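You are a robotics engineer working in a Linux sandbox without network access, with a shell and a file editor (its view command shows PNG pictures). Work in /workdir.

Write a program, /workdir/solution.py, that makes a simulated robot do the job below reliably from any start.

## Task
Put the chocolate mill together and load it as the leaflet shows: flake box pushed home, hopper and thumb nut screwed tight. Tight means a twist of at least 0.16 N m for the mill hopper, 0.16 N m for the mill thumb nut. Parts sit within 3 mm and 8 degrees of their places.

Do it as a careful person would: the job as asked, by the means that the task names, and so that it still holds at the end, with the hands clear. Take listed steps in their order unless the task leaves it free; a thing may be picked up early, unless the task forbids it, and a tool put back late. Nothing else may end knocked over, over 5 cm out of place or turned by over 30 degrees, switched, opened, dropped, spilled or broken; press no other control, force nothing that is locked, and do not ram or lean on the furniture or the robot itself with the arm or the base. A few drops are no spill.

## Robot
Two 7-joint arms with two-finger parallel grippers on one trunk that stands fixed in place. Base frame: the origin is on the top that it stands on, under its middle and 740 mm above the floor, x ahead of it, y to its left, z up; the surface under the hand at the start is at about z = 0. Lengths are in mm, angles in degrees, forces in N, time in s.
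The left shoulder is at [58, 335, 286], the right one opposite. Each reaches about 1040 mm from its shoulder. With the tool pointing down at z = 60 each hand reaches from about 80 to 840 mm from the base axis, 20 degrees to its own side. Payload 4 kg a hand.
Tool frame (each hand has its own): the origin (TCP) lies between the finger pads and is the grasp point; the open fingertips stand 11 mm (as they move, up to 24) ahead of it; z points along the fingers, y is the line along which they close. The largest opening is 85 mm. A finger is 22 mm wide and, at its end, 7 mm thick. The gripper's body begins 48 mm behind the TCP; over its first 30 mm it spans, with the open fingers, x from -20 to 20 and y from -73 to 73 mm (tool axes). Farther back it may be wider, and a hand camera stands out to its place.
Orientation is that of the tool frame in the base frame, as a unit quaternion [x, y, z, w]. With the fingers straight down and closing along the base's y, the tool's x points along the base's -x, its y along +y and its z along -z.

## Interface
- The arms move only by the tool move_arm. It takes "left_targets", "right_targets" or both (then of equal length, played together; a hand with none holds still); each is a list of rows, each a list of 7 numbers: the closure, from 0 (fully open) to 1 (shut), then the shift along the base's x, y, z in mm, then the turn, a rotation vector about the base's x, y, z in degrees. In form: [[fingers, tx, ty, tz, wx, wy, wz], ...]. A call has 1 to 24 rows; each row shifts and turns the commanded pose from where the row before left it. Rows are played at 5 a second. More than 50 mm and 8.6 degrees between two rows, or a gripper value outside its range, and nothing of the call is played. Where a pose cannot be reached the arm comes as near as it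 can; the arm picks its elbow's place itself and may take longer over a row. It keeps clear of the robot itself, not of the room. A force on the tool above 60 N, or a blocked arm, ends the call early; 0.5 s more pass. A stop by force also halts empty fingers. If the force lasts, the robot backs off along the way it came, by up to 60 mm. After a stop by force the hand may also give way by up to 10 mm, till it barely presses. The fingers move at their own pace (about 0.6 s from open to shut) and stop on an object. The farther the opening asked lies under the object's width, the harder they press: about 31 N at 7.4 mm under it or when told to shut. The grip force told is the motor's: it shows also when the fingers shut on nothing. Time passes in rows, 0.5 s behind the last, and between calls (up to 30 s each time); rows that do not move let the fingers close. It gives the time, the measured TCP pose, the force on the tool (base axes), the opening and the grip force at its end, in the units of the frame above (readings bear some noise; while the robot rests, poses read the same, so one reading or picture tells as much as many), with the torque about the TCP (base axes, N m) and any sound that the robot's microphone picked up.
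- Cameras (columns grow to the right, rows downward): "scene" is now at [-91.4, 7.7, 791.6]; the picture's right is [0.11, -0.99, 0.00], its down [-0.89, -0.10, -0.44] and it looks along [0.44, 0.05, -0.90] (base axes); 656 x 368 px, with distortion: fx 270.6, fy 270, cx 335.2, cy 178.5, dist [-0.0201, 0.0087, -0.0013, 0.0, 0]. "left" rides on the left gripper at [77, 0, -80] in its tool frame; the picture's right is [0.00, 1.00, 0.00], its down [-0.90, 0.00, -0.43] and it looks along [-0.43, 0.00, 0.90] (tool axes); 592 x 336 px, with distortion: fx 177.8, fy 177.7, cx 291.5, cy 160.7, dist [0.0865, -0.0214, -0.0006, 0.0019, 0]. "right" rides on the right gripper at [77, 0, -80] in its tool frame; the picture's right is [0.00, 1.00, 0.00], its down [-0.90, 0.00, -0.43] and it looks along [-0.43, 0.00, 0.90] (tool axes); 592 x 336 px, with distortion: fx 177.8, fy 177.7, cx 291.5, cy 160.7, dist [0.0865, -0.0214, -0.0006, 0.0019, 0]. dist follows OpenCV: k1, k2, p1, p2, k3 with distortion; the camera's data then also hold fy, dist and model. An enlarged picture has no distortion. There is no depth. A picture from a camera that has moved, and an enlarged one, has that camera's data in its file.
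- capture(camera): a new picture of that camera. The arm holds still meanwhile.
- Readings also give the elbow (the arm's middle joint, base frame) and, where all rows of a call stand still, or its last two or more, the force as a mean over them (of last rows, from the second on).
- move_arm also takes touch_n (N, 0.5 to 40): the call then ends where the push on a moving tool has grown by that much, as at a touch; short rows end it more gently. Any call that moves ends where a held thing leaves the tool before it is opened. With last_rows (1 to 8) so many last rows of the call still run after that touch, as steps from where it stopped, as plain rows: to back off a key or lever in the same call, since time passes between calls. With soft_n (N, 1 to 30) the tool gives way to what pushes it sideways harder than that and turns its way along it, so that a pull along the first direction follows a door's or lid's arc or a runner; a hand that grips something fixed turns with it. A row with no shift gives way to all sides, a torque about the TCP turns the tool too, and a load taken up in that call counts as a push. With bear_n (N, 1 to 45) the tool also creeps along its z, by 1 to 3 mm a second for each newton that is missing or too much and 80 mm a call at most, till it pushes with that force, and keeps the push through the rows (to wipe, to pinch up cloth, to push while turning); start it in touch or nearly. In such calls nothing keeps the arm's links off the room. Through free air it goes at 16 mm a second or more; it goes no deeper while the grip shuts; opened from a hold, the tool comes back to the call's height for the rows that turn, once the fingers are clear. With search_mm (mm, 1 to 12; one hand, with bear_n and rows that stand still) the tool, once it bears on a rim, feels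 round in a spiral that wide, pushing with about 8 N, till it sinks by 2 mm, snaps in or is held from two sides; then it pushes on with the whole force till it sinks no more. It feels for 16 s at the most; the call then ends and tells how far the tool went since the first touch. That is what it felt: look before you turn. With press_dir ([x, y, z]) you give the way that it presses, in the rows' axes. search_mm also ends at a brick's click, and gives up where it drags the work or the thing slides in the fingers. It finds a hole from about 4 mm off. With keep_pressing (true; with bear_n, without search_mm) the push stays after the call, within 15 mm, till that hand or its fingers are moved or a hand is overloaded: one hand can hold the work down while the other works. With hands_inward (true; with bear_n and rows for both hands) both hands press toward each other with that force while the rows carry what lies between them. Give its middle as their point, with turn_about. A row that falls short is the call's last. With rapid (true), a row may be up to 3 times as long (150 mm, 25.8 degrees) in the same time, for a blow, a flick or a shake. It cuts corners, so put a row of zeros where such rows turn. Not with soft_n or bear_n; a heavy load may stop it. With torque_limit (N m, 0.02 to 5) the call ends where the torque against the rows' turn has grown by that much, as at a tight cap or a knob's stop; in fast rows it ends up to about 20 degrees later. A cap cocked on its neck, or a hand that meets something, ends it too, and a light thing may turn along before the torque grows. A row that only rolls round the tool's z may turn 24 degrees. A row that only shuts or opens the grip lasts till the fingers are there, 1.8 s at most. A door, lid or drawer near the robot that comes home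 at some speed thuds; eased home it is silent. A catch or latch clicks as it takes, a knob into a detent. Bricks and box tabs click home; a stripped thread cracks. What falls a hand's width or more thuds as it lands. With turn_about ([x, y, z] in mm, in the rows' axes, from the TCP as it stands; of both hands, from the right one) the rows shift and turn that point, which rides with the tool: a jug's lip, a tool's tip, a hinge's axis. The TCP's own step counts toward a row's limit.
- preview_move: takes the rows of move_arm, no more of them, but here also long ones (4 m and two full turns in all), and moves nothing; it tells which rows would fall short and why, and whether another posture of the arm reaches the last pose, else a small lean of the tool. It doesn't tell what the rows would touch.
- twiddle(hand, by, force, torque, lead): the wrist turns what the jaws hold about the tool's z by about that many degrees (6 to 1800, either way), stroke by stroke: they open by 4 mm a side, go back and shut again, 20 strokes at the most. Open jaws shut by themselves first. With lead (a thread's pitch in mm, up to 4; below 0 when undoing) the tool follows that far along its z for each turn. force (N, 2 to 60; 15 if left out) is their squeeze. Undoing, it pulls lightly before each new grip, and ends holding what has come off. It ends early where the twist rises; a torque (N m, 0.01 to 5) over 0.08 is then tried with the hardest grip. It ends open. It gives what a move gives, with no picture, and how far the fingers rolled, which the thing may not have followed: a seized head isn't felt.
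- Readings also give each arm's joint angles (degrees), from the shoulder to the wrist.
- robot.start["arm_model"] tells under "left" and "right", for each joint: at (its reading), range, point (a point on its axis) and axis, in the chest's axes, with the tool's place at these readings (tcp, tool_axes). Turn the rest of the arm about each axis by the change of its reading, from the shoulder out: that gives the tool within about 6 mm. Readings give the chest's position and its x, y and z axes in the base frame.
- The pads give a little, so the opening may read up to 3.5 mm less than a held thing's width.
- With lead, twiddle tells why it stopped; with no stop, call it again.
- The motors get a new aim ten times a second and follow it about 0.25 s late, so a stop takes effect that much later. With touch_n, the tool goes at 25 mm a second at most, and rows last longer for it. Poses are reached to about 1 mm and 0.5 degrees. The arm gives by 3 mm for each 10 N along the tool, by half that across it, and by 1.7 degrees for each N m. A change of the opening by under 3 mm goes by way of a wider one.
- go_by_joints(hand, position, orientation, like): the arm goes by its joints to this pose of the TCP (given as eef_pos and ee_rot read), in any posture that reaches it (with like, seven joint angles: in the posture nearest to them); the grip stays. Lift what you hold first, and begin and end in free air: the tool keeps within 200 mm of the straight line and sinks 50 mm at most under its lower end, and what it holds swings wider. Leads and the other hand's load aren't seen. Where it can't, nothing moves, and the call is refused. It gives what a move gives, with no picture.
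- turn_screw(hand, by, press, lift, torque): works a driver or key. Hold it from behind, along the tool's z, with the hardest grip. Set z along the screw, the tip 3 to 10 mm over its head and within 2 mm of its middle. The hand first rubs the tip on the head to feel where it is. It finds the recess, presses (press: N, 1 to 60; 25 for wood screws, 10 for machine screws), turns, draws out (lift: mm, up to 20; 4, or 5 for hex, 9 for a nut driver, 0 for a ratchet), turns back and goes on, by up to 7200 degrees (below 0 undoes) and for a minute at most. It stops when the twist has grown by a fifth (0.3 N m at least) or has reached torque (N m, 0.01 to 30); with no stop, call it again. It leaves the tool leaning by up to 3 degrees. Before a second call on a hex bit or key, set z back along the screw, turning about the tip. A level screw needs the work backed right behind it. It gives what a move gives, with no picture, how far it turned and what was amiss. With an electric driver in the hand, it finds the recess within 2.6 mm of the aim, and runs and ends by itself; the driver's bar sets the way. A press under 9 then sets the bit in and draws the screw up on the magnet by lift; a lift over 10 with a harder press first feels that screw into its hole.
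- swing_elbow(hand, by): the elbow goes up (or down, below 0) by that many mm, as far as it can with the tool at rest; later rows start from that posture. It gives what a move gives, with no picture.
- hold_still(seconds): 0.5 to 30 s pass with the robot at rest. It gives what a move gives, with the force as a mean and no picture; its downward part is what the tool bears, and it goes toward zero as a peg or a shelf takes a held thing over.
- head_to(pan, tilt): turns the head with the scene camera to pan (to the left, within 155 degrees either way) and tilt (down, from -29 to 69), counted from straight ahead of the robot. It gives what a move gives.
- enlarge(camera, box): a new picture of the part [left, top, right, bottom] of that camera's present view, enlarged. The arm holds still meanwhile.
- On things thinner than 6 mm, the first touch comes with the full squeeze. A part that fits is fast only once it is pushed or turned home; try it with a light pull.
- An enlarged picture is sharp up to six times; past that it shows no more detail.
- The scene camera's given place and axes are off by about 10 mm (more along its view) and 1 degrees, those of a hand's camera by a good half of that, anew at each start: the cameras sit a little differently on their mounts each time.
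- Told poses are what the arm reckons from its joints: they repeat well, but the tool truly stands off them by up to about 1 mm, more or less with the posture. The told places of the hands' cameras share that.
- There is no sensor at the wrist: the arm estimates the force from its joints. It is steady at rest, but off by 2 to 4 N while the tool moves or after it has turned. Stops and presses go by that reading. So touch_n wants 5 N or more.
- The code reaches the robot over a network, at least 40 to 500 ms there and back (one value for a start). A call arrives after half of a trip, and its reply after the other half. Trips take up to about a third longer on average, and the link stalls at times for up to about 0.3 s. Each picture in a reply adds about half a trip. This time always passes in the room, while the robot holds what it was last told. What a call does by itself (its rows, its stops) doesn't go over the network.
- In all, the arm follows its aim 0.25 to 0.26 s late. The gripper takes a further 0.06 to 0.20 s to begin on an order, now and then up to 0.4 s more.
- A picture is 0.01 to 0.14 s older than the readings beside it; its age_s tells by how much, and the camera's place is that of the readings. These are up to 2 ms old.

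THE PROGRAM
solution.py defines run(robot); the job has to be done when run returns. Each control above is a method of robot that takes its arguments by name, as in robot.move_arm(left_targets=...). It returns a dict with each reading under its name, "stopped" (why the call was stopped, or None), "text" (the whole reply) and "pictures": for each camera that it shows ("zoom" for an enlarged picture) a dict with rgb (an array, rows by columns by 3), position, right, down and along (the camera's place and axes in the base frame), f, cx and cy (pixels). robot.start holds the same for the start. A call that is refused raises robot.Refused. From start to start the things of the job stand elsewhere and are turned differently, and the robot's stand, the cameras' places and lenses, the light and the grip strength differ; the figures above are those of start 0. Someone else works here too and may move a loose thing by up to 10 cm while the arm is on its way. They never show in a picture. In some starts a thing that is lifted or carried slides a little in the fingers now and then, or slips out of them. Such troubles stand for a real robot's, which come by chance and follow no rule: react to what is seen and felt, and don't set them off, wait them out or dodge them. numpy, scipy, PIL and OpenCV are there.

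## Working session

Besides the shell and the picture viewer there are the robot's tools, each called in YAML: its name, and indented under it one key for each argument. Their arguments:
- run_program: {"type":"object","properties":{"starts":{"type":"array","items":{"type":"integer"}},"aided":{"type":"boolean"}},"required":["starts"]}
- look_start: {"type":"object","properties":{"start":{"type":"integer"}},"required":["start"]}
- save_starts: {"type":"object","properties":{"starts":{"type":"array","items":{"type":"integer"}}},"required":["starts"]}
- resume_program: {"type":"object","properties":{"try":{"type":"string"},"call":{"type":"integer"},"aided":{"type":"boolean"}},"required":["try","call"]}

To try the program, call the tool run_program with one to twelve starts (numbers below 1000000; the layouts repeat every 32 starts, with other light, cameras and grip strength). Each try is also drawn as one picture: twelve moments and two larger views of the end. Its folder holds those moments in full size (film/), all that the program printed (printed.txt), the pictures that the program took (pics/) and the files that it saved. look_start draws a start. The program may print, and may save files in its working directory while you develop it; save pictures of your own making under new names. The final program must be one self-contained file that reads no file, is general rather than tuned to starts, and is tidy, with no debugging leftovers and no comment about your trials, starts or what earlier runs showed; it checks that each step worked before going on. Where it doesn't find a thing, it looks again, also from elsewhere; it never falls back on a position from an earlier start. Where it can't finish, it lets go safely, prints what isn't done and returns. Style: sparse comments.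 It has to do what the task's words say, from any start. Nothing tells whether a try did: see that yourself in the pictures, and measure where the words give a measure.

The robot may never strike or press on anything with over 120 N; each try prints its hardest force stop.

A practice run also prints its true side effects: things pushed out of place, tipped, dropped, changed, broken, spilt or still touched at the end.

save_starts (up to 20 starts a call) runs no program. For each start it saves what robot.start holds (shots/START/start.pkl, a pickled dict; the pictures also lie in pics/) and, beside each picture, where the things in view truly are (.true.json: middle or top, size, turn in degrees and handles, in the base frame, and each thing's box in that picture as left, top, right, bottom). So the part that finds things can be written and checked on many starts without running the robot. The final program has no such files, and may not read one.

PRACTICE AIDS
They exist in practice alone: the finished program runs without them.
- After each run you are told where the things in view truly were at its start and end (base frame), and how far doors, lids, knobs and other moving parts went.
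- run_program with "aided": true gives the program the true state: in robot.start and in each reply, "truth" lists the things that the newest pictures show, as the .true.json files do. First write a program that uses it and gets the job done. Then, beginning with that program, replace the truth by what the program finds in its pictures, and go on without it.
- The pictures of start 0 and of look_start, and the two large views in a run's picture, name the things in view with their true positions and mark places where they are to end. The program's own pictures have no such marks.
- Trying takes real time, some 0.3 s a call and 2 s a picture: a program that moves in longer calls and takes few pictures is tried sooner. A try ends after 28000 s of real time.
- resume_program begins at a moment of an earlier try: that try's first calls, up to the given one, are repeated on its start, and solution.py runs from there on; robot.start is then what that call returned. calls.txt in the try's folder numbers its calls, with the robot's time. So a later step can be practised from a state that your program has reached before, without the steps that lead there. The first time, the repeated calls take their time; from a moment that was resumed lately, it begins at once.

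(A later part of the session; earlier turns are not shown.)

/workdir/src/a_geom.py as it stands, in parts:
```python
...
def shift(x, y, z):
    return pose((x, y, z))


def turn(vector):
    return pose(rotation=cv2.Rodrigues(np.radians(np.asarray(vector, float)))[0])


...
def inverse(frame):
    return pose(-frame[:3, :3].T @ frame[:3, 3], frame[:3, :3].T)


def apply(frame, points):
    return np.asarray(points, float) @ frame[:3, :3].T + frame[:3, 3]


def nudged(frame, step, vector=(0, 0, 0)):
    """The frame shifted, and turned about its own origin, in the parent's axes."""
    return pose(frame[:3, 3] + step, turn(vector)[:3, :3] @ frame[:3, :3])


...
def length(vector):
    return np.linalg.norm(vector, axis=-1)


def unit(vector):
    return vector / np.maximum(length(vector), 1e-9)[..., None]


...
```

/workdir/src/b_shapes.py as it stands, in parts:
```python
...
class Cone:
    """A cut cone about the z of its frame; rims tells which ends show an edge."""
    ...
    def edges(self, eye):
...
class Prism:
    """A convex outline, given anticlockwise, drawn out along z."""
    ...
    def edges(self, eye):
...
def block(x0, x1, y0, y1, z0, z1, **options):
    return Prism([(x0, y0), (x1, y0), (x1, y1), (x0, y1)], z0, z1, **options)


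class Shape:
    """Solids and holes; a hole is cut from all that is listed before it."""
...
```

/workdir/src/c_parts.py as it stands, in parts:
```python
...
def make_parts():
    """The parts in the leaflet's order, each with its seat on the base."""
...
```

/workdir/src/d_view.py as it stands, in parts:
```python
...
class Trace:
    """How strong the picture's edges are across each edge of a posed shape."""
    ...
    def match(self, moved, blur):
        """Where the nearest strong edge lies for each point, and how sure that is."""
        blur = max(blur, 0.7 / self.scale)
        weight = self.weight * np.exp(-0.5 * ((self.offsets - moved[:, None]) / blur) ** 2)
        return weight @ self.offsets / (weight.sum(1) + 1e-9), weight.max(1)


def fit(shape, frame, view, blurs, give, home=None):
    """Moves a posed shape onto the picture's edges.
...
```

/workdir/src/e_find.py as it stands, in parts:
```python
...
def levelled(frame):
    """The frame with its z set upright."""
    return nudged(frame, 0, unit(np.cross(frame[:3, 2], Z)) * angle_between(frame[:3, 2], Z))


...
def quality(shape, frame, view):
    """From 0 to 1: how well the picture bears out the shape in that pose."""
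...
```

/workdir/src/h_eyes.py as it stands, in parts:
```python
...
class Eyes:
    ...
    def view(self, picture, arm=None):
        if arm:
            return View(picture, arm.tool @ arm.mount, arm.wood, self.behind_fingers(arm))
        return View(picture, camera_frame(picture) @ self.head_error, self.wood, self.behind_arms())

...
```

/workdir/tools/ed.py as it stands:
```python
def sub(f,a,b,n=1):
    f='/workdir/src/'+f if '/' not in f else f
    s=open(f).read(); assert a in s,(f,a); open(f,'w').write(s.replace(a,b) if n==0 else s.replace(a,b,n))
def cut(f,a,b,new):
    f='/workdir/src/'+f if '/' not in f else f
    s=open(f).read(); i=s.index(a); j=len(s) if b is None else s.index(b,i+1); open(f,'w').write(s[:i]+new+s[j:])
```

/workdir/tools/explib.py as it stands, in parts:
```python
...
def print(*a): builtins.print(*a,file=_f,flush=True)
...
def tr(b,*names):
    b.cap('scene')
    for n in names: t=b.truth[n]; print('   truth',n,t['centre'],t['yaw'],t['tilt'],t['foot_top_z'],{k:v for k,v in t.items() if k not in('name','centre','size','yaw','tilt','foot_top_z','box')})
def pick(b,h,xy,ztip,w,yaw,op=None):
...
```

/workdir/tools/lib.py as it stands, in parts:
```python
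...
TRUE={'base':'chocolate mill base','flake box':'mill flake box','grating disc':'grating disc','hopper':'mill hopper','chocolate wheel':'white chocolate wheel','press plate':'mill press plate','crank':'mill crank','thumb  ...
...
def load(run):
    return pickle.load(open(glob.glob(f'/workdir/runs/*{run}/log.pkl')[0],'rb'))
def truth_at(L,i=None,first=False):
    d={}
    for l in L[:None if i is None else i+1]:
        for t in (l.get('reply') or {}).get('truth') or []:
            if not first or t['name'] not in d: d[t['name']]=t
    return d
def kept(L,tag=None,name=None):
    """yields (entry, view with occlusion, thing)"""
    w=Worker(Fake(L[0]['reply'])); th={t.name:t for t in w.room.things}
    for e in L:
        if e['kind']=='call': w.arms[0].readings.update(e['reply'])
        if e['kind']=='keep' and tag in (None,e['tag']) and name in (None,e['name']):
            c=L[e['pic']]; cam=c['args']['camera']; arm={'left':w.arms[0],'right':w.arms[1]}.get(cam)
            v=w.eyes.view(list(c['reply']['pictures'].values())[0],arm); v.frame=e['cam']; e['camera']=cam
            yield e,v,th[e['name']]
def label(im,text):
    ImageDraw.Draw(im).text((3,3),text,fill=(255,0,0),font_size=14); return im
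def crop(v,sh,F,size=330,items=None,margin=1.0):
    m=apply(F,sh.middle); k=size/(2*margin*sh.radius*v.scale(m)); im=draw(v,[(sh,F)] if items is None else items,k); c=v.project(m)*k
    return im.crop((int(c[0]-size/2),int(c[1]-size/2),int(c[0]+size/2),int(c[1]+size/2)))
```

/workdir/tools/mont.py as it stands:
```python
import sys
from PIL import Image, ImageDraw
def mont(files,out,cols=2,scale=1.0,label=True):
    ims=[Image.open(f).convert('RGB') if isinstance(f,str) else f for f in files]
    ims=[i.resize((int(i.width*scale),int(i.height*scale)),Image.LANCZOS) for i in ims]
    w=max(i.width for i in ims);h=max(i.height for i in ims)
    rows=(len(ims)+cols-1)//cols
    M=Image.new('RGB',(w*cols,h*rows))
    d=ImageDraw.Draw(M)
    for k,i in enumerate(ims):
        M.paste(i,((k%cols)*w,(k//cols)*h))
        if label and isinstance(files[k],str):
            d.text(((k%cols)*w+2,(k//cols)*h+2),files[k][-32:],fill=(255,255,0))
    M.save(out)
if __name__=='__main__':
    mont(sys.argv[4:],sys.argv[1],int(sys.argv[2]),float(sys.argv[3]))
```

run_program:
  starts: [1,3,4,10,11,13,14,39]
  aided: true

```text
start 1: the program ran to its end; ended at 135 s after 69 calls; force stops 0; side effects: none; picture: runs/007_start1/film.png
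truly, at the start (base frame, mm): chocolate mill base middle [224.0, -40.0, 77.0], turned -54.0 degrees; mill flake box middle [328.0, 267.0, 26.0], turned 113.0 degrees; grating disc middle [436.0, 389.0, 9.0], turned -151.0 degrees; white chocolate wheel middle [199.0, -335.0, 21.0], turned 10.0 degrees; mill press plate middle [268.0, -453.0, 26.0], turned -86.0 degrees; mill crank middle [471.0, -254.0, 22.0], turned 174.0 degrees; mill hopper middle [180.0, 121.0, 24.0], turned 100.0 degrees; mill thumb nut middle [319.0, 145.0, 8.0], turned 107.0 degrees; chocolate mill leaflet middle [522.0, 33.0, 133.0], turned -90.0 degrees; marble disc board middle [277.0, 312.0, 4.0], turned -77.0 degrees; marble crank board middle [268.0, -264.0, 4.0], turned -90.0 degrees
truly, at the end (base frame, mm): chocolate mill base middle [224.0, -40.0, 77.0], turned -54.0 degrees; mill flake box middle [328.0, 267.0, 26.0], turned 113.0 degrees; grating disc middle [436.0, 389.0, 9.0], turned -151.0 degrees; white chocolate wheel middle [199.0, -335.0, 21.0], turned 10.0 degrees; mill press plate middle [268.0, -453.0, 26.0], turned -86.0 degrees; mill crank middle [471.0, -254.0, 22.0], turned 174.0 degrees; mill hopper middle [180.0, 121.0, 24.0], turned 100.0 degrees; mill thumb nut middle [319.0, 145.0, 8.0], turned 107.0 degrees; marble disc board middle [277.0, 312.0, 4.0], turned -77.0 degrees; chocolate mill leaflet middle [522.0, 33.0, 133.0], turned -90.0 degrees; kettle lid middle [449.0, -905.0, 385.0], turned to -0.0 degrees (shut 0.0, open 82.0)
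truly, parts that move: kettle lid turns from 0 (shut) to 82 (open) degrees: -0 at the start, -0 to -0 on the way, -0 at the end
real 173 cpu 26 began 22:13:47

start 3: the program ran to its end; ended at 115 s after 72 calls; force stops 0; side effects: none; picture: runs/007_start3/film.png
truly, at the start (base frame, mm): chocolate mill base middle [337.0, -44.0, 77.0], turned -171.0 degrees; mill flake box middle [499.0, 251.0, 23.0], turned -34.0 degrees; grating disc middle [407.0, 139.0, 17.0], turned 138.0 degrees; white chocolate wheel middle [300.0, -342.0, 21.0], turned 161.0 degrees; mill press plate middle [487.0, -417.0, 26.0], turned 92.0 degrees; mill crank middle [456.0, -249.0, 22.0], turned -87.0 degrees; mill hopper middle [348.0, 297.0, 32.0], turned 79.0 degrees; mill thumb nut middle [348.0, -214.0, 8.0], turned -9.0 degrees; marble disc board middle [358.0, 208.0, 4.0], turned -104.0 degrees; chocolate mill leaflet middle [618.0, -90.0, 133.0], turned -85.0 degrees; marble crank board middle [296.0, -366.0, 4.0], turned -103.0 degrees
truly, at the end (base frame, mm): chocolate mill base middle [337.0, -44.0, 77.0], turned -171.0 degrees; mill flake box middle [499.0, 251.0, 23.0], turned -34.0 degrees; grating disc middle [407.0, 139.0, 17.0], turned 138.0 degrees; white chocolate wheel middle [300.0, -342.0, 21.0], turned 161.0 degrees; mill press plate middle [487.0, -417.0, 26.0], turned 92.0 degrees; mill crank middle [456.0, -249.0, 22.0], turned -87.0 degrees; mill hopper middle [348.0, 297.0, 32.0], turned 79.0 degrees; mill thumb nut middle [348.0, -214.0, 8.0], turned -9.0 degrees; marble disc board middle [358.0, 208.0, 4.0], turned -104.0 degrees
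real 151 cpu 21 began 22:14:09

start 4: the program ran to its end; ended at 108 s after 69 calls; force stops 0; side effects: none; picture: runs/007_start4/film.png
truly, at the start (base frame, mm): chocolate mill base middle [208.0, 152.0, 77.0], turned -4.0 degrees; mill flake box middle [362.0, 239.0, 23.0], turned 180.0 degrees; grating disc middle [358.0, 528.0, 9.0], turned -147.0 degrees; white chocolate wheel middle [375.0, -266.0, 18.0], turned 7.0 degrees; mill press plate middle [249.0, -223.0, 34.0], turned -78.0 degrees; mill crank middle [130.0, -44.0, 22.0], turned -169.0 degrees; mill hopper middle [384.0, 382.0, 29.0], turned 36.0 degrees; mill thumb nut middle [279.0, -164.0, 16.0], turned 172.0 degrees; chocolate mill leaflet middle [513.0, 96.0, 133.0], turned -88.0 degrees; marble disc board middle [269.0, 368.0, 4.0], turned -91.0 degrees; marble crank board middle [268.0, -194.0, 4.0], turned -96.0 degrees
truly, at the end (base frame, mm): chocolate mill base middle [208.0, 152.0, 77.0], turned -4.0 degrees; mill flake box middle [362.0, 239.0, 23.0], turned 180.0 degrees; grating disc middle [358.0, 528.0, 9.0], turned -147.0 degrees; white chocolate wheel middle [375.0, -266.0, 18.0], turned 7.0 degrees; mill press plate middle [249.0, -223.0, 34.0], turned -78.0 degrees; mill crank middle [130.0, -44.0, 22.0], turned -169.0 degrees; mill hopper middle [384.0, 382.0, 29.0], turned 36.0 degrees; mill thumb nut middle [279.0, -164.0, 16.0], turned 172.0 degrees; marble disc board middle [269.0, 368.0, 4.0], turned -91.0 degrees; kettle lid middle [449.0, -805.0, 385.0], turned to -0.0 degrees (shut 0.0, open 82.0)
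truly, parts that move: kettle lid turns from 0 (shut) to 82 (open) degrees: -0 at the start, -0 to -0 on the way, -0 at the end
real 152 cpu 24 began 22:14:09

start 10: the program ran to its end; ended at 117 s after 75 calls; force stops 0; side effects: none; picture: runs/007_start10/film.png
truly, at the start (base frame, mm): chocolate mill base middle [203.0, 157.0, 77.0], turned -102.0 degrees; mill flake box middle [239.0, 299.0, 18.0], turned 84.0 degrees; grating disc middle [270.0, 596.0, 17.0], turned -1.0 degrees; white chocolate wheel middle [142.0, 28.0, 13.0], turned 85.0 degrees; mill press plate middle [146.0, -171.0, 34.0], turned -54.0 degrees; mill crank middle [426.0, -60.0, 22.0], turned 168.0 degrees; mill hopper middle [207.0, 467.0, 32.0], turned 104.0 degrees; mill thumb nut middle [332.0, -105.0, 16.0], turned -11.0 degrees; chocolate mill leaflet middle [490.0, 198.0, 133.0], turned -88.0 degrees; marble crank board middle [230.0, -103.0, 4.0], turned -117.0 degrees; marble disc board middle [230.0, 505.0, 4.0], turned -102.0 degrees
truly, at the end (base frame, mm): chocolate mill base middle [203.0, 157.0, 77.0], turned -102.0 degrees; mill flake box middle [239.0, 299.0, 18.0], turned 84.0 degrees; grating disc middle [270.0, 596.0, 17.0], turned -1.0 degrees; white chocolate wheel middle [142.0, 28.0, 13.0], turned 85.0 degrees; mill press plate middle [146.0, -171.0, 34.0], turned -54.0 degrees; mill crank middle [426.0, -60.0, 22.0], turned 168.0 degrees; mill hopper middle [207.0, 467.0, 32.0], turned 104.0 degrees; mill thumb nut middle [332.0, -105.0, 16.0], turned -11.0 degrees; marble disc board middle [230.0, 505.0, 4.0], turned -102.0 degrees; kettle lid middle [449.0, -705.0, 385.0], turned to -0.0 degrees (shut 0.0, open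 82.0); chocolate mill leaflet middle [490.0, 198.0, 133.0], turned -88.0 degrees
truly, parts that move: kettle lid turns from 0 (shut) to 82 (open) degrees: -0 at the start, -0 to -0 on the way, -0 at the end
real 169 cpu 28 began 22:13:49

start 11: the program ran to its end; ended at 102 s after 74 calls; force stops 0; side effects: none; picture: runs/007_start11/film.png
truly, at the start (base frame, mm): chocolate mill base middle [244.0, 172.0, 77.0], turned 77.0 degrees; mill flake box middle [446.0, 252.0, 18.0], turned 87.0 degrees; grating disc middle [649.0, 502.0, 9.0], turned 54.0 degrees; white chocolate wheel middle [525.0, -194.0, 13.0], turned -136.0 degrees; mill press plate middle [414.0, -233.0, 26.0], turned -126.0 degrees; mill crank middle [189.0, -44.0, 22.0], turned 72.0 degrees; mill hopper middle [163.0, 563.0, 32.0], turned 125.0 degrees; mill thumb nut middle [383.0, 340.0, 8.0], turned -119.0 degrees; marble crank board middle [368.0, -64.0, 4.0], turned -90.0 degrees; marble disc board middle [248.0, 491.0, 4.0], turned -86.0 degrees; chocolate mill leaflet middle [623.0, 146.0, 133.0], turned -91.0 degrees
truly, at the end (base frame, mm): chocolate mill base middle [244.0, 172.0, 77.0], turned 77.0 degrees; mill flake box middle [446.0, 252.0, 18.0], turned 87.0 degrees; grating disc middle [649.0, 502.0, 9.0], turned 54.0 degrees; white chocolate wheel middle [525.0, -194.0, 13.0], turned -136.0 degrees; mill press plate middle [414.0, -233.0, 26.0], turned -126.0 degrees; mill crank middle [189.0, -44.0, 22.0], turned 72.0 degrees; mill hopper middle [163.0, 563.0, 32.0], turned 125.0 degrees; mill thumb nut middle [383.0, 340.0, 8.0], turned -119.0 degrees; marble disc board middle [248.0, 491.0, 4.0], turned -86.0 degrees; kettle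 lid middle [549.0, -705.0, 385.0], turned to -0.0 degrees (shut 0.0, open 82.0)
truly, parts that move: kettle lid turns from 0 (shut) to 82 (open) degrees: -0 at the start, -0 to -0 on the way, -0 at the end
real 150 cpu 21 began 22:13:47

start 13: the program ran to its end; ended at 116 s after 79 calls; force stops 0; side effects: none; picture: runs/007_start13/film.png
truly, at the start (base frame, mm): chocolate mill base middle [215.0, -45.0, 77.0], turned -9.0 degrees; mill flake box middle [517.0, 293.0, 18.0], turned -56.0 degrees; grating disc middle [363.0, -111.0, 9.0], turned -15.0 degrees; white chocolate wheel middle [285.0, -180.0, 13.0], turned -9.0 degrees; mill crank middle [512.0, -496.0, 22.0], turned -176.0 degrees; mill hopper middle [202.0, 204.0, 24.0], turned -43.0 degrees; mill thumb nut middle [282.0, -319.0, 16.0], turned -134.0 degrees; chocolate mill leaflet middle [624.0, -176.0, 133.0], turned -90.0 degrees; marble crank board middle [387.0, -343.0, 4.0], turned -79.0 degrees; marble disc board middle [368.0, 171.0, 4.0], turned -90.0 degrees
truly, at the end (base frame, mm): chocolate mill base middle [215.0, -45.0, 77.0], turned -9.0 degrees; mill flake box middle [517.0, 293.0, 18.0], turned -56.0 degrees; grating disc middle [363.0, -111.0, 9.0], turned -15.0 degrees; white chocolate wheel middle [285.0, -180.0, 13.0], turned -9.0 degrees; mill press plate middle [185.0, -473.0, 26.0], turned 125.0 degrees; mill crank middle [512.0, -496.0, 22.0], turned -176.0 degrees; mill hopper middle [202.0, 204.0, 24.0], turned -43.0 degrees; mill thumb nut middle [282.0, -319.0, 16.0], turned -134.0 degrees; marble disc board middle [368.0, 171.0, 4.0], turned -90.0 degrees
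real 166 cpu 23 began 22:13:49

start 14: the program ran to its end; ended at 122 s after 69 calls; force stops 0; side effects: none; picture: runs/007_start14/film.png
truly, at the start (base frame, mm): chocolate mill base middle [257.0, -109.0, 77.0], turned -15.0 degrees; mill flake box middle [354.0, 278.0, 26.0], turned -90.0 degrees; grating disc middle [413.0, -86.0, 9.0], turned 132.0 degrees; white chocolate wheel middle [422.0, -400.0, 13.0], turned 59.0 degrees; mill press plate middle [255.0, -387.0, 34.0], turned 149.0 degrees; mill crank middle [291.0, -209.0, 13.0], turned -7.0 degrees; mill hopper middle [473.0, 153.0, 32.0], turned -104.0 degrees; mill thumb nut middle [462.0, -307.0, 8.0], turned 135.0 degrees; marble crank board middle [258.0, -342.0, 4.0], turned -100.0 degrees; chocolate mill leaflet middle [624.0, -177.0, 133.0], turned -90.0 degrees; marble disc board middle [397.0, 197.0, 4.0], turned -93.0 degrees
truly, at the end (base frame, mm): chocolate mill base middle [257.0, -109.0, 77.0], turned -15.0 degrees; mill flake box middle [354.0, 278.0, 26.0], turned -90.0 degrees; grating disc middle [413.0, -86.0, 9.0], turned 132.0 degrees; white chocolate wheel middle [422.0, -400.0, 13.0], turned 59.0 degrees; mill press plate middle [255.0, -387.0, 34.0], turned 149.0 degrees; mill crank middle [291.0, -209.0, 13.0], turned -7.0 degrees; mill hopper middle [473.0, 153.0, 32.0], turned -104.0 degrees; mill thumb nut middle [462.0, -307.0, 8.0], turned 135.0 degrees; marble disc board middle [397.0, 197.0, 4.0], turned -93.0 degrees
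real 160 cpu 25 began 22:14:11

start 39: the program ran to its end; ended at 122 s after 82 calls; force stops 0; side effects: none; picture: runs/007_start39/film.png
truly, at the start (base frame, mm): chocolate mill base middle [227.0, -196.0, 77.0], turned -162.0 degrees; mill flake box middle [187.0, -35.0, 18.0], turned -84.0 degrees; grating disc middle [15.0, 136.0, 9.0], turned -179.0 degrees; white chocolate wheel middle [371.0, -463.0, 17.0], turned -75.0 degrees; mill press plate middle [186.0, -518.0, 34.0], turned 131.0 degrees; mill crank middle [274.0, -533.0, 27.0], turned 169.0 degrees; mill hopper middle [288.0, 273.0, 30.0], turned -173.0 degrees; chocolate mill leaflet middle [471.0, -202.0, 133.0], turned -90.0 degrees; marble crank board middle [249.0, -421.0, 4.0], turned -90.0 degrees
truly, at the end (base frame, mm): chocolate mill base middle [227.0, -196.0, 77.0], turned -162.0 degrees; mill flake box middle [187.0, -35.0, 18.0], turned -84.0 degrees; grating disc middle [15.0, 136.0, 9.0], turned -179.0 degrees; white chocolate wheel middle [371.0, -463.0, 17.0], turned -75.0 degrees; mill press plate middle [186.0, -518.0, 34.0], turned 131.0 degrees; mill crank middle [274.0, -533.0, 27.0], turned 169.0 degrees; mill hopper middle [288.0, 273.0, 30.0], turned -173.0 degrees; mill thumb nut middle [138.0, -415.0, 12.0], turned 158.0 degrees; marble disc board middle [250.0, 161.0, 4.0], turned -88.0 degrees
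real 185 cpu 42 began 22:14:07
```

```bash
cd /workdir && for s in 1 3 4 10 11 13 14 39; do echo "== $s" $(grep -E 'WRONG|SETBACK|Trace|Error' runs/007_start$s/out.txt | cut -c7-70 | tr '\n' ';'); done
cat > tools/dims2.py <<'E'
exec(open('/workdir/tools/lib.py').read())
QUIET=True
def alledges(sh,eye): return np.concatenate([e[0] for p in sh.pieces for e in p.edges(eye)])
def flat_views(name,runs,tags=('measure','pin')):
    out=[]
    for r in runs:
        L=load(r); t=truth_at(L).get(TRUE[name]); seen=set()
        if not t or t['tilt']>0: continue
        for e,v,th in kept(L,None,name):
            if e['tag'] not in tags or e['camera']=='scene' or e['pic'] in seen or v.frame[2,3]>420: continue
            seen.add(e['pic']); F=e['found'][0] if e['tag']=='pin' else e['found']
            if length(apply(F,th.shape.middle)-t['centre'])>8: continue
            F=levelled(F); m=apply(F,th.shape.middle)-v.frame[:3,3]; F=nudged(F,m/m[2]*(t['foot_top_z'][0]-F[2,3]))
            out.append([v,F,t,r,e['tag']])
    return out
def dimfit(make,D,free,items,blurs=(1.5,1,.7,.5,.5,.35,.35,.25,.25,.2,.2),gz=0.5):
    D=dict(D); n=len(items); z0=[it[1][2,3] for it in items]
    for blur in blurs:
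        sh=make(**D); shs=[]
        for k in free:
            s2=make(**{**D,k:D[k]+0.01})
            for p,q in zip(s2.pieces,sh.pieces): p.steps=q.steps
            shs.append(s2)
        A=[];tr=[]
        for i,(v,T,*_) in enumerate(items):
            t=Trace(sh,T,v,max(3*blur,1.5)); eye=apply(inverse(T),v.frame[:3,3]); P0=alledges(sh,eye)
            idx=np.argmin(cdist(t.points,apply(T,P0)),1)
            Jd=np.stack([(((alledges(s2,eye)-P0)[idx]@T[:3,:3].T)*t.pull).sum(1)*100 for s2 in shs],1)
            Jv=np.zeros((len(idx),4*n)); Jv[:,4*i:4*i+4]=np.c_[t.pull,np.radians(np.cross(t.points-T[:3,3],t.pull))[:,2]]
            A.append(np.c_[Jv,Jd]); tr.append(t)
        J=np.concatenate(A); x=np.zeros(J.shape[1]); reg=np.r_[np.tile([.01,.01,2/gz**2,.05],n),np.full(len(free),1.)]
        x0=np.zeros_like(x); x0[2:4*n:4]=[it[1][2,3]-z for it,z in zip(items,z0)]
        for _ in range(6):
            aim,sure=map(np.concatenate,zip(*(t.match(a@x,blur) for t,a in zip(tr,A))))
            W=J.T*sure; x=np.linalg.solve(W@J+np.diag(reg),W@aim-reg*x0)
        for i,it in enumerate(items): it[1]=nudged(it[1],x[4*i:4*i+3],Z*x[4*i+3])
        for k,d in zip(free,x[4*n:]): D[k]+=d
    print(n,{k:round(float(v),2) for k,v in D.items()},'sure',sure.mean().round(2),'dz',np.mean([it[1][2,3]-z for it,z in zip(items,z0)]).round(2))
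    return make(**D)
def report(sh,items):
    R=[]
    for v,T,t,r,tag in items:
        F=fit(sh,T,v,(1,.6,.35,.25),(6,6,6,6,6,6)); a=unit((v.frame[:3,3]-F[:3,3])*(1,1,0)); b=np.cross(Z,a); e=apply(T,sh.middle)-t['centre']
        R.append([F[2,3]-t['foot_top_z'][0],np.degrees(F[:3,2]@a),np.degrees(F[:3,2]@b),e@a,e@b,quality(sh,F,v)])
    R=np.array(R)
    for tag in sorted({i[4] for i in items}):
        m=np.array([i[4]==tag for i in items]); print('  ',tag,'dz,tiltA,tiltB,eA,eB,q mean',R[m].mean(0),'sd',R[m].std(0),'qmin',R[m,-1].min().round(2))
RUNS=[os.path.basename(d) for d in sorted(glob.glob('/workdir/runs/00[67]_*'))]
E
cat > tmp/t2.py <<'E'
exec(open('tools/dims2.py').read())
old={p.name:p.shape for p in make_parts()}
def box(w,l,h,wi,li,z0,kz,k0,k1,k2,kr):
    pull=shift(0,-l,kz)@turn(X*90)
    return Shape(block(-w,w,-l,l,z0,h,paint='beech'),block(-wi,wi,-li,li,4,h,rims=(0,1),hole=True),block(-w,w,-l,l,0,4,rims=(0,0),posts=False),
      Cone(4.5,4.5,0,k0,(0,0),pull),Cone(kr,kr,k0,k1,(1,0),pull,paint='brass',count=20),Cone(kr,6,k1,k2,(0,1),pull,paint='brass',count=20))
def disc(r,t,rh,h,ri): return Shape(Cone(r,r,0,t,rims=(0,1),paint='steel',count=56),Cone(rh,rh,t,h,paint='steel',count=24),Cone(ri,ri,0,h,hole=True,count=16))
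def hopper(r,n,h,rn,ri,z0): return Shape(Cone(r,r,n,h,paint='brass'),Cone(rn,rn,z0,n,rims=(1,0),paint='brass'),Cone(ri,ri,z0,h,hole=True))
def wheel(r,z0,h,c,ri,ci,hi,zi): return Shape(Cone(r,r,z0,h-c,paint='cream'),Cone(r,r-c,h-c,h,rims=(0,1),paint='cream'),Cone(ri,ri,z0,hi,hole=True,count=28),Cone(ri,ri+ci,hi,h,rims=(0,1),hole=True,count=28))
def wheel1(r,z0,h,ri): return Shape(Cone(r,r,z0,h,paint='cream'),Cone(ri,ri,z0,h,hole=True,count=28))
def plate(r,z0,t,rs,hs,a,h,ri): return Shape(Cone(r,r,z0,t,paint='black'),Cone(rs,rs,t,hs,rims=(0,1),paint='black',count=24),block(-a,a,-a,a,hs,h,spacing=2,paint='black'),Cone(ri,ri,0,h,hole=True,count=16))
def nut(r,z0,h,ri): return Shape(Cone(r,r,z0,h,paint='brass'),Cone(10,10,0,z0,rims=(0,0)),Cone(ri,ri,0,h,rims=(0,1),hole=True,count=20))
def crank(a,b,c,d,e,z0,t,s,kx,r0,r1,r2,k0,k1,k2):
    knob=shift(kx,0,0)
    return Shape(Prism([(-a,-b),(12.6,-b),(66.5,-c),(d,-e),(d,e),(66.5,c),(12.6,b),(-a,b)],z0,t,paint='steel'),block(-s,s,-s,s,z0,t,hole=True,spacing=2),Cone(4.8,4.8,t,k0,(0,0),knob),Cone(r0,r1,k0,k1,(1,0),knob,paint='brown',count=24),Cone(r1,r2,k1,k2,(0,1),knob,paint='brown',count=20))
jobs=[('flake box',box,dict(w=28.3,l=39.2,h=34.5,wi=25,li=35.8,z0=.3,kz=19,k0=11,k1=18,k2=21.5,kr=9)),('grating disc',disc,dict(r=27,t=1.8,rh=8.9,h=17.7,ri=4.5)),
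('hopper',hopper,dict(r=29.2,n=11.3,h=47.7,rn=27.1,ri=23.7,z0=0)),('chocolate wheel',wheel1,dict(r=22.6,z0=.5,h=25.3,ri=10.3)),('chocolate wheel',wheel,dict(r=22.6,z0=1,h=26,c=1,ri=10.3,ci=1.5,hi=24.5,zi=0)),
('press plate',plate,dict(r=22.7,z0=0,t=4.3,rs=11.9,hs=39.2,a=7.2,h=50.7,ri=4.5)),('thumb nut',nut,dict(r=14.9,z0=4.3,h=15.4,ri=4.5)),
('crank',crank,dict(a=12.6,b=12.9,c=7.4,d=70.5,e=3,z0=0,t=11.7,s=7.9,kx=61.6,r0=9.9,r1=11,r2=7,k0=20.5,k1=35.3,k2=43))]
for name,mk,D in jobs:
    it=flat_views(name,RUNS); print(name)
    sh=dimfit(mk,D,list(D),it); report(old[name],it); report(sh,it)
E
time python3 tmp/t2.py
```

```text
== 1 SETBACK crank the left arm finds no clear way; SETBACK flake box the flake box is not where it was;
== 3 SETBACK flake box no grip 2; SETBACK hopper the hopper is not where it was;
== 4 SETBACK press plate the left arm finds no clear way; SETBACK flake box the flake box is not where it was;
== 10 WRONG grating disc; SETBACK flake box the flake box is not where it was;
== 11 SETBACK flake box no grip 2;
== 13 SETBACK flake box no grip 2;
== 14 SETBACK crank no grip; SETBACK flake box the flake box is not where it was;
== 39 WRONG press plate; SETBACK flake box the flake box is not where it was; SETBACK grating disc no grip;
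flake boxTraceback (most recent call last):
  File "/workdir/tmp/t2.py", line 22, in <module>
    sh=dimfit(mk,D,list(D),it); report(old[name],it); report(sh,it)
  File "<string>", line 19, in dimfit
  File "/workdir/tmp/t2.py", line 5, in box
    return Shape(block(-w,w,-l,l,z0,h,paint='beech'),block(-wi,wi,-li,li,4,h,rims=(0,1),hole=True),block(-w,w,-l,l,0,4,rims=(0,0),posts=False),
                 ~~~~~^^^^^^^^^^^^^^^^^^^^^^^^^^^^^^
  File "/workdir/src/b_shapes.py", line 83, in block
    return Prism([(x0, y0), (x1, y0), (x1, y1), (x0, y1)], z0, z1, **options)
  File "/workdir/src/b_shapes.py", line 51, in __init__
    self.steps = [max(1, round(size / spacing)) for size in (*length(self.sides), z1 - z0)]
                         ~~~~~^^^^^^^^^^^^^^^^
ValueError: cannot convert float NaN to integer

real	0m3.384s
user	0m3.209s
sys	0m0.194s
```

```bash
cd /workdir && python3 - <<'E'
exec(open('/workdir/tools/ed.py').read())
sub('tools/lib.py',"            v=w.eyes.view(list","            if arm: arm.wood=e['wood']\n            v=w.eyes.view(list")
E
time python3 tmp/t2.py; grep -hE 'flake box' runs/007_start{1,3,4,11}/out.txt | cut -c1-140
```

```text
flake box
17 {'w': 28.42, 'l': 38.44, 'h': 34.44, 'wi': 24.33, 'li': 35.61, 'z0': -3.58, 'kz': 18.49, 'k0': 11.71, 'k1': 19.65, 'k2': 22.99, 'kr': 8.73} sure 0.62 dz -0.0
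   measure dz,tiltA,tiltB,eA,eB,q mean [-1.59  0.03  0.23 -0.64  0.16  0.54] sd [0.66 0.23 0.5  0.87 0.33 0.05] qmin 0.45
   pin dz,tiltA,tiltB,eA,eB,q mean [-2.04 -0.18  0.01 -6.45  0.28  0.56] sd [ 0.85  0.73  0.82 11.78  3.39  0.23] qmin 0.1
   measure dz,tiltA,tiltB,eA,eB,q mean [-0.01  0.11 -0.05 -0.32  0.19  0.63] sd [0.29 0.31 0.26 0.47 0.33 0.06] qmin 0.54
   pin dz,tiltA,tiltB,eA,eB,q mean [ 0.11  0.02  0.12 -6.42  0.37  0.61] sd [ 0.52  0.48  0.69 12.09  3.53  0.25] qmin 0.1
grating disc
20 {'r': 26.72, 't': 1.55, 'rh': 8.94, 'h': 16.63, 'ri': 4.58} sure 0.7 dz -0.0
   measure dz,tiltA,tiltB,eA,eB,q mean [-0.81  0.22  0.   -0.61 -0.36  0.8 ] sd [0.51 0.19 0.07 0.68 0.26 0.03] qmin 0.74
   pin dz,tiltA,tiltB,eA,eB,q mean [-2.17  0.25 -0.18 -0.45 -0.29  0.77] sd [0.82 0.29 0.18 0.73 0.31 0.05] qmin 0.65
   measure dz,tiltA,tiltB,eA,eB,q mean [ 0.79 -0.28 -0.01 -0.61 -0.36  0.79] sd [0.59 0.27 0.11 0.68 0.25 0.04] qmin 0.72
   pin dz,tiltA,tiltB,eA,eB,q mean [ 0.39 -0.02 -0.2  -0.45 -0.29  0.78] sd [0.97 0.25 0.15 0.73 0.31 0.05] qmin 0.67
hopper
14 {'r': 29.46, 'n': 10.36, 'h': 47.47, 'rn': 27.5, 'ri': 23.95, 'z0': 0.52} sure 0.74 dz 0.0
   measure dz,tiltA,tiltB,eA,eB,q mean [ 1.05  0.56  0.03 -0.63 -0.25  0.72] sd [0.56 0.24 0.08 0.64 0.27 0.1 ] qmin 0.52
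   pin dz,tiltA,tiltB,eA,eB,q mean [ 1.59  0.45  0.01 -0.52 -0.18  0.74] sd [0.56 0.27 0.08 0.38 0.36 0.06] qmin 0.67
   measure dz,tiltA,tiltB,eA,eB,q mean [ 0.05  0.04  0.03 -0.63 -0.25  0.73] sd [0.43 0.21 0.08 0.64 0.27 0.11] qmin 0.51
   pin dz,tiltA,tiltB,eA,eB,q mean [-0.1   0.08  0.02 -0.52 -0.18  0.74] sd [0.37 0.18 0.07 0.38 0.36 0.06] qmin 0.67
chocolate wheel
18 {'r': 22.61, 'z0': 1.45, 'h': 25.33, 'ri': 10.37} sure 0.77 dz -0.0
   measure dz,tiltA,tiltB,eA,eB,q mean [ 0.1   1.25  0.    0.   -0.3   0.85] sd [0.41 0.47 0.09 0.8  0.5  0.06] qmin 0.76
   pin dz,tiltA,tiltB,eA,eB,q mean [-0.    0.71  0.01 -0.06 -0.23  0.89] sd [0.73 0.4  0.1  0.77 0.56 0.03] qmin 0.84
   measure dz,tiltA,tiltB,eA,eB,q mean [ 0.02  0.04  0.02  0.   -0.3   0.85] sd [0.48 0.53 0.08 0.8  0.5  0.07] qmin 0.72
   pin dz,tiltA,tiltB,eA,eB,q mean [-0.1  -0.01 -0.02 -0.06 -0.23  0.9 ] sd [0.51 0.27 0.12 0.77 0.56 0.04] qmin 0.84
chocolate wheel
18 {'r': 22.56, 'z0': 1.36, 'h': 25.74, 'c': 0.01, 'ri': 10.4, 'ci': -0.17, 'hi': 24.82, 'zi': 0.0} sure 0.79 dz 0.0
   measure dz,tiltA,tiltB,eA,eB,q mean [ 0.1   1.25  0.    0.01 -0.3   0.85] sd [0.41 0.47 0.09 0.79 0.5  0.06] qmin 0.76
   pin dz,tiltA,tiltB,eA,eB,q mean [-0.    0.71  0.01 -0.03 -0.23  0.89] sd [0.73 0.4  0.1  0.74 0.55 0.03] qmin 0.84
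   measure dz,tiltA,tiltB,eA,eB,q mean [ 0.04  0.11  0.01  0.01 -0.3   0.9 ] sd [0.31 0.2  0.08 0.79 0.5  0.04] qmin 0.85
   pin dz,tiltA,tiltB,eA,eB,q mean [-0.09 -0.1  -0.04 -0.03 -0.23  0.91] sd [0.58 0.27 0.12 0.74 0.55 0.04] qmin 0.81
press plate
22 {'r': 22.75, 'z0': 0.42, 't': 4.35, 'rs': 11.98, 'hs': 39.49, 'a': 7.15, 'h': 50.76, 'ri': 4.44} sure 0.72 dz -0.0
   measure dz,tiltA,tiltB,eA,eB,q mean [ 0.24  0.04 -0.04 -0.25 -0.06  0.83] sd [0.34 0.27 0.06 0.9  0.55 0.02] qmin 0.8
   pin dz,tiltA,tiltB,eA,eB,q mean [ 0.07  0.11 -0.08 -0.21 -0.17  0.83] sd [0.58 0.24 0.13 0.76 0.53 0.03] qmin 0.8
   measure dz,tiltA,tiltB,eA,eB,q mean [-0.02 -0.07 -0.05 -0.25 -0.06  0.83] sd [0.21 0.32 0.06 0.9  0.55 0.02] qmin 0.8
   pin dz,tiltA,tiltB,eA,eB,q mean [-0.11  0.01 -0.08 -0.21 -0.17  0.83] sd [0.43 0.26 0.15 0.76 0.53 0.03] qmin 0.8
thumb nut
20 {'r': 14.98, 'z0': 4.22, 'h': 15.12, 'ri': 4.35} sure 0.78 dz 0.0
   measure dz,tiltA,tiltB,eA,eB,q mean [ 0.27  0.95 -0.02 -0.02 -0.3   0.89] sd [0.26 0.25 0.34 0.6  0.64 0.02] qmin 0.85
   pin dz,tiltA,tiltB,eA,eB,q mean [ 0.49  0.76 -0.05 -0.16 -0.36  0.86] sd [0.52 0.55 0.45 0.52 0.72 0.08] qmin 0.65
   measure dz,tiltA,tiltB,eA,eB,q mean [-0.1   0.48 -0.06 -0.02 -0.3   0.9 ] sd [0.26 0.17 0.36 0.6  0.64 0.02] qmin 0.87
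   pin dz,tiltA,tiltB,eA,eB,q mean [-0.25  0.13 -0.09 -0.16 -0.36  0.87] sd [0.49 0.67 0.48 0.52 0.72 0.07] qmin 0.67
crank
  62.7 leads flake box [(0.79, [377.0, 288.0]), (0.36, [204.0, 135.0]), (0.26, [314.0, 143.0]), (0.23, [155.0, 112.0]), (0.22, [205.0, 134.0
  62.7 pin flake box [322.79 265.69   4.53] yaw 112.9 tilt 0.7 0.78
  62.7 RESULT flake box [322.79 265.69   4.53] yaw 112.9 tilt 0.7
 121.1 pin flake box [316.93 263.95   7.07] yaw 113.2 tilt 2.1 0.72
 124.7 measure flake box [316.52 262.69   8.  ] yaw 113.4 tilt 0.0 [-0.41 -1.26  0.93 -2.02  0.44  0.19] 0.52
 124.7 pin flake box [315.94 262.4    6.37] yaw 113.3 tilt 0.2 0.57
 124.7 measure flake box [316.52 262.69   8.  ] yaw 113.4 tilt 0.0 [-0.41 -1.26  0.93 -2.02  0.44  0.19] 0.52
 124.7 pin flake box [315.94 262.4    6.37] yaw 113.3 tilt 0.2 0.57
 124.7 SETBACK flake box the flake box is not where it was
  52.9 leads flake box [(0.79, [480.0, 221.0]), (0.29, [380.0, 320.0]), (0.29, [331.0, 289.0]), (0.28, [382.0, 320.0]), (0.26, [331.0, 289.0
  52.9 pin flake box [506.83 265.76  -1.61] yaw -33.5 tilt 6.5 0.74
  52.9 RESULT flake box [506.83 265.76  -1.61] yaw -33.5 tilt 6.5
 107.0 pin flake box [506.91 259.78  37.6 ] yaw 146.1 tilt 174.5 0.78
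 107.0 SETBACK flake box no grip 2
  52.5 leads flake box [(0.84, [367.0, 284.0]), (0.32, [383.0, 382.0]), (0.32, [383.0, 383.0]), (0.32, [383.0, 385.0]), (0.32, [383.0, 386.0
  52.5 pin flake box [366.49 233.    -0.56] yaw -179.7 tilt 7.1 0.79
  52.5 RESULT flake box [366.49 233.    -0.56] yaw -179.7 tilt 7.1
  91.9 pin flake box [362.42 230.7    1.26] yaw 179.5 tilt 9.5 0.66
  95.0 measure flake box [361.58 231.12   5.2 ] yaw 179.6 tilt 7.3 [-0.84  0.42  3.94 -2.28  0.    0.02] 0.46
  95.0 pin flake box [361.59 228.93   2.78] yaw 179.6 tilt 6.1 0.60
  95.0 measure flake box [361.53 230.82   4.86] yaw 179.5 tilt 7.1 [-0.89  0.12  3.59 -2.45  0.17  0.01] 0.49
  95.0 pin flake box [361.59 228.93   2.78] yaw 179.6 tilt 6.1 0.60
  95.0 SETBACK flake box the flake box is not where it was
  51.6 leads flake box [(0.7, [491.0, 248.0]), (0.7, [392.0, 239.0]), (0.7, [491.0, 248.0]), (0.7, [392.0, 236.0]), (0.29, [377.0, 336.0])]
  51.6 pin flake box [441.45 254.38  -7.33] yaw 86.8 tilt 0.5 0.67
  51.6 RESULT flake box [441.45 254.38  -7.33] yaw 86.8 tilt 0.5
  86.6 pin flake box [434.92 252.9   32.8 ] yaw -92.4 tilt 178.6 0.80
  86.6 SETBACK flake box no grip 2Traceback (most recent call last):
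  File "/workdir/tmp/t2.py", line 22, in <module>
    sh=dimfit(mk,D,list(D),it); report(old[name],it); report(sh,it)
  File "<string>", line 28, in dimfit
ValueError: operands could not be broadcast together with shapes (264,3) (270,3) 

real	0m35.635s
user	0m43.452s
sys	0m0.437s
```

```bash
cd /workdir && cat > tmp/t3.py <<'E'
exec(open('tools/lib.py').read())
ims=[]
for r in ('007_start1','007_start11','007_start13','007_start14','007_start10','007_start4'):
    L=load(r); seen=set()
    for e,v,th in kept(L,None,'flake box'):
        if e['camera']=='scene' or e['pic'] in seen: continue
        seen.add(e['pic']); F=e['found'][0] if e['tag']=='pin' else e['found']
        ims.append(label(crop(v,th.shape,F,450,[]),r+e['tag']))
for l in pickle.load(open('runs/004_start0/log.pkl','rb')):
    if 'box' in l['tag']: ims.append(Image.fromarray(l['pic']['rgb'][:,70:520]))
mont(ims[:12],'tmp/a.png',4)
E
python3 tmp/t3.py
```

```text
(no output)
```

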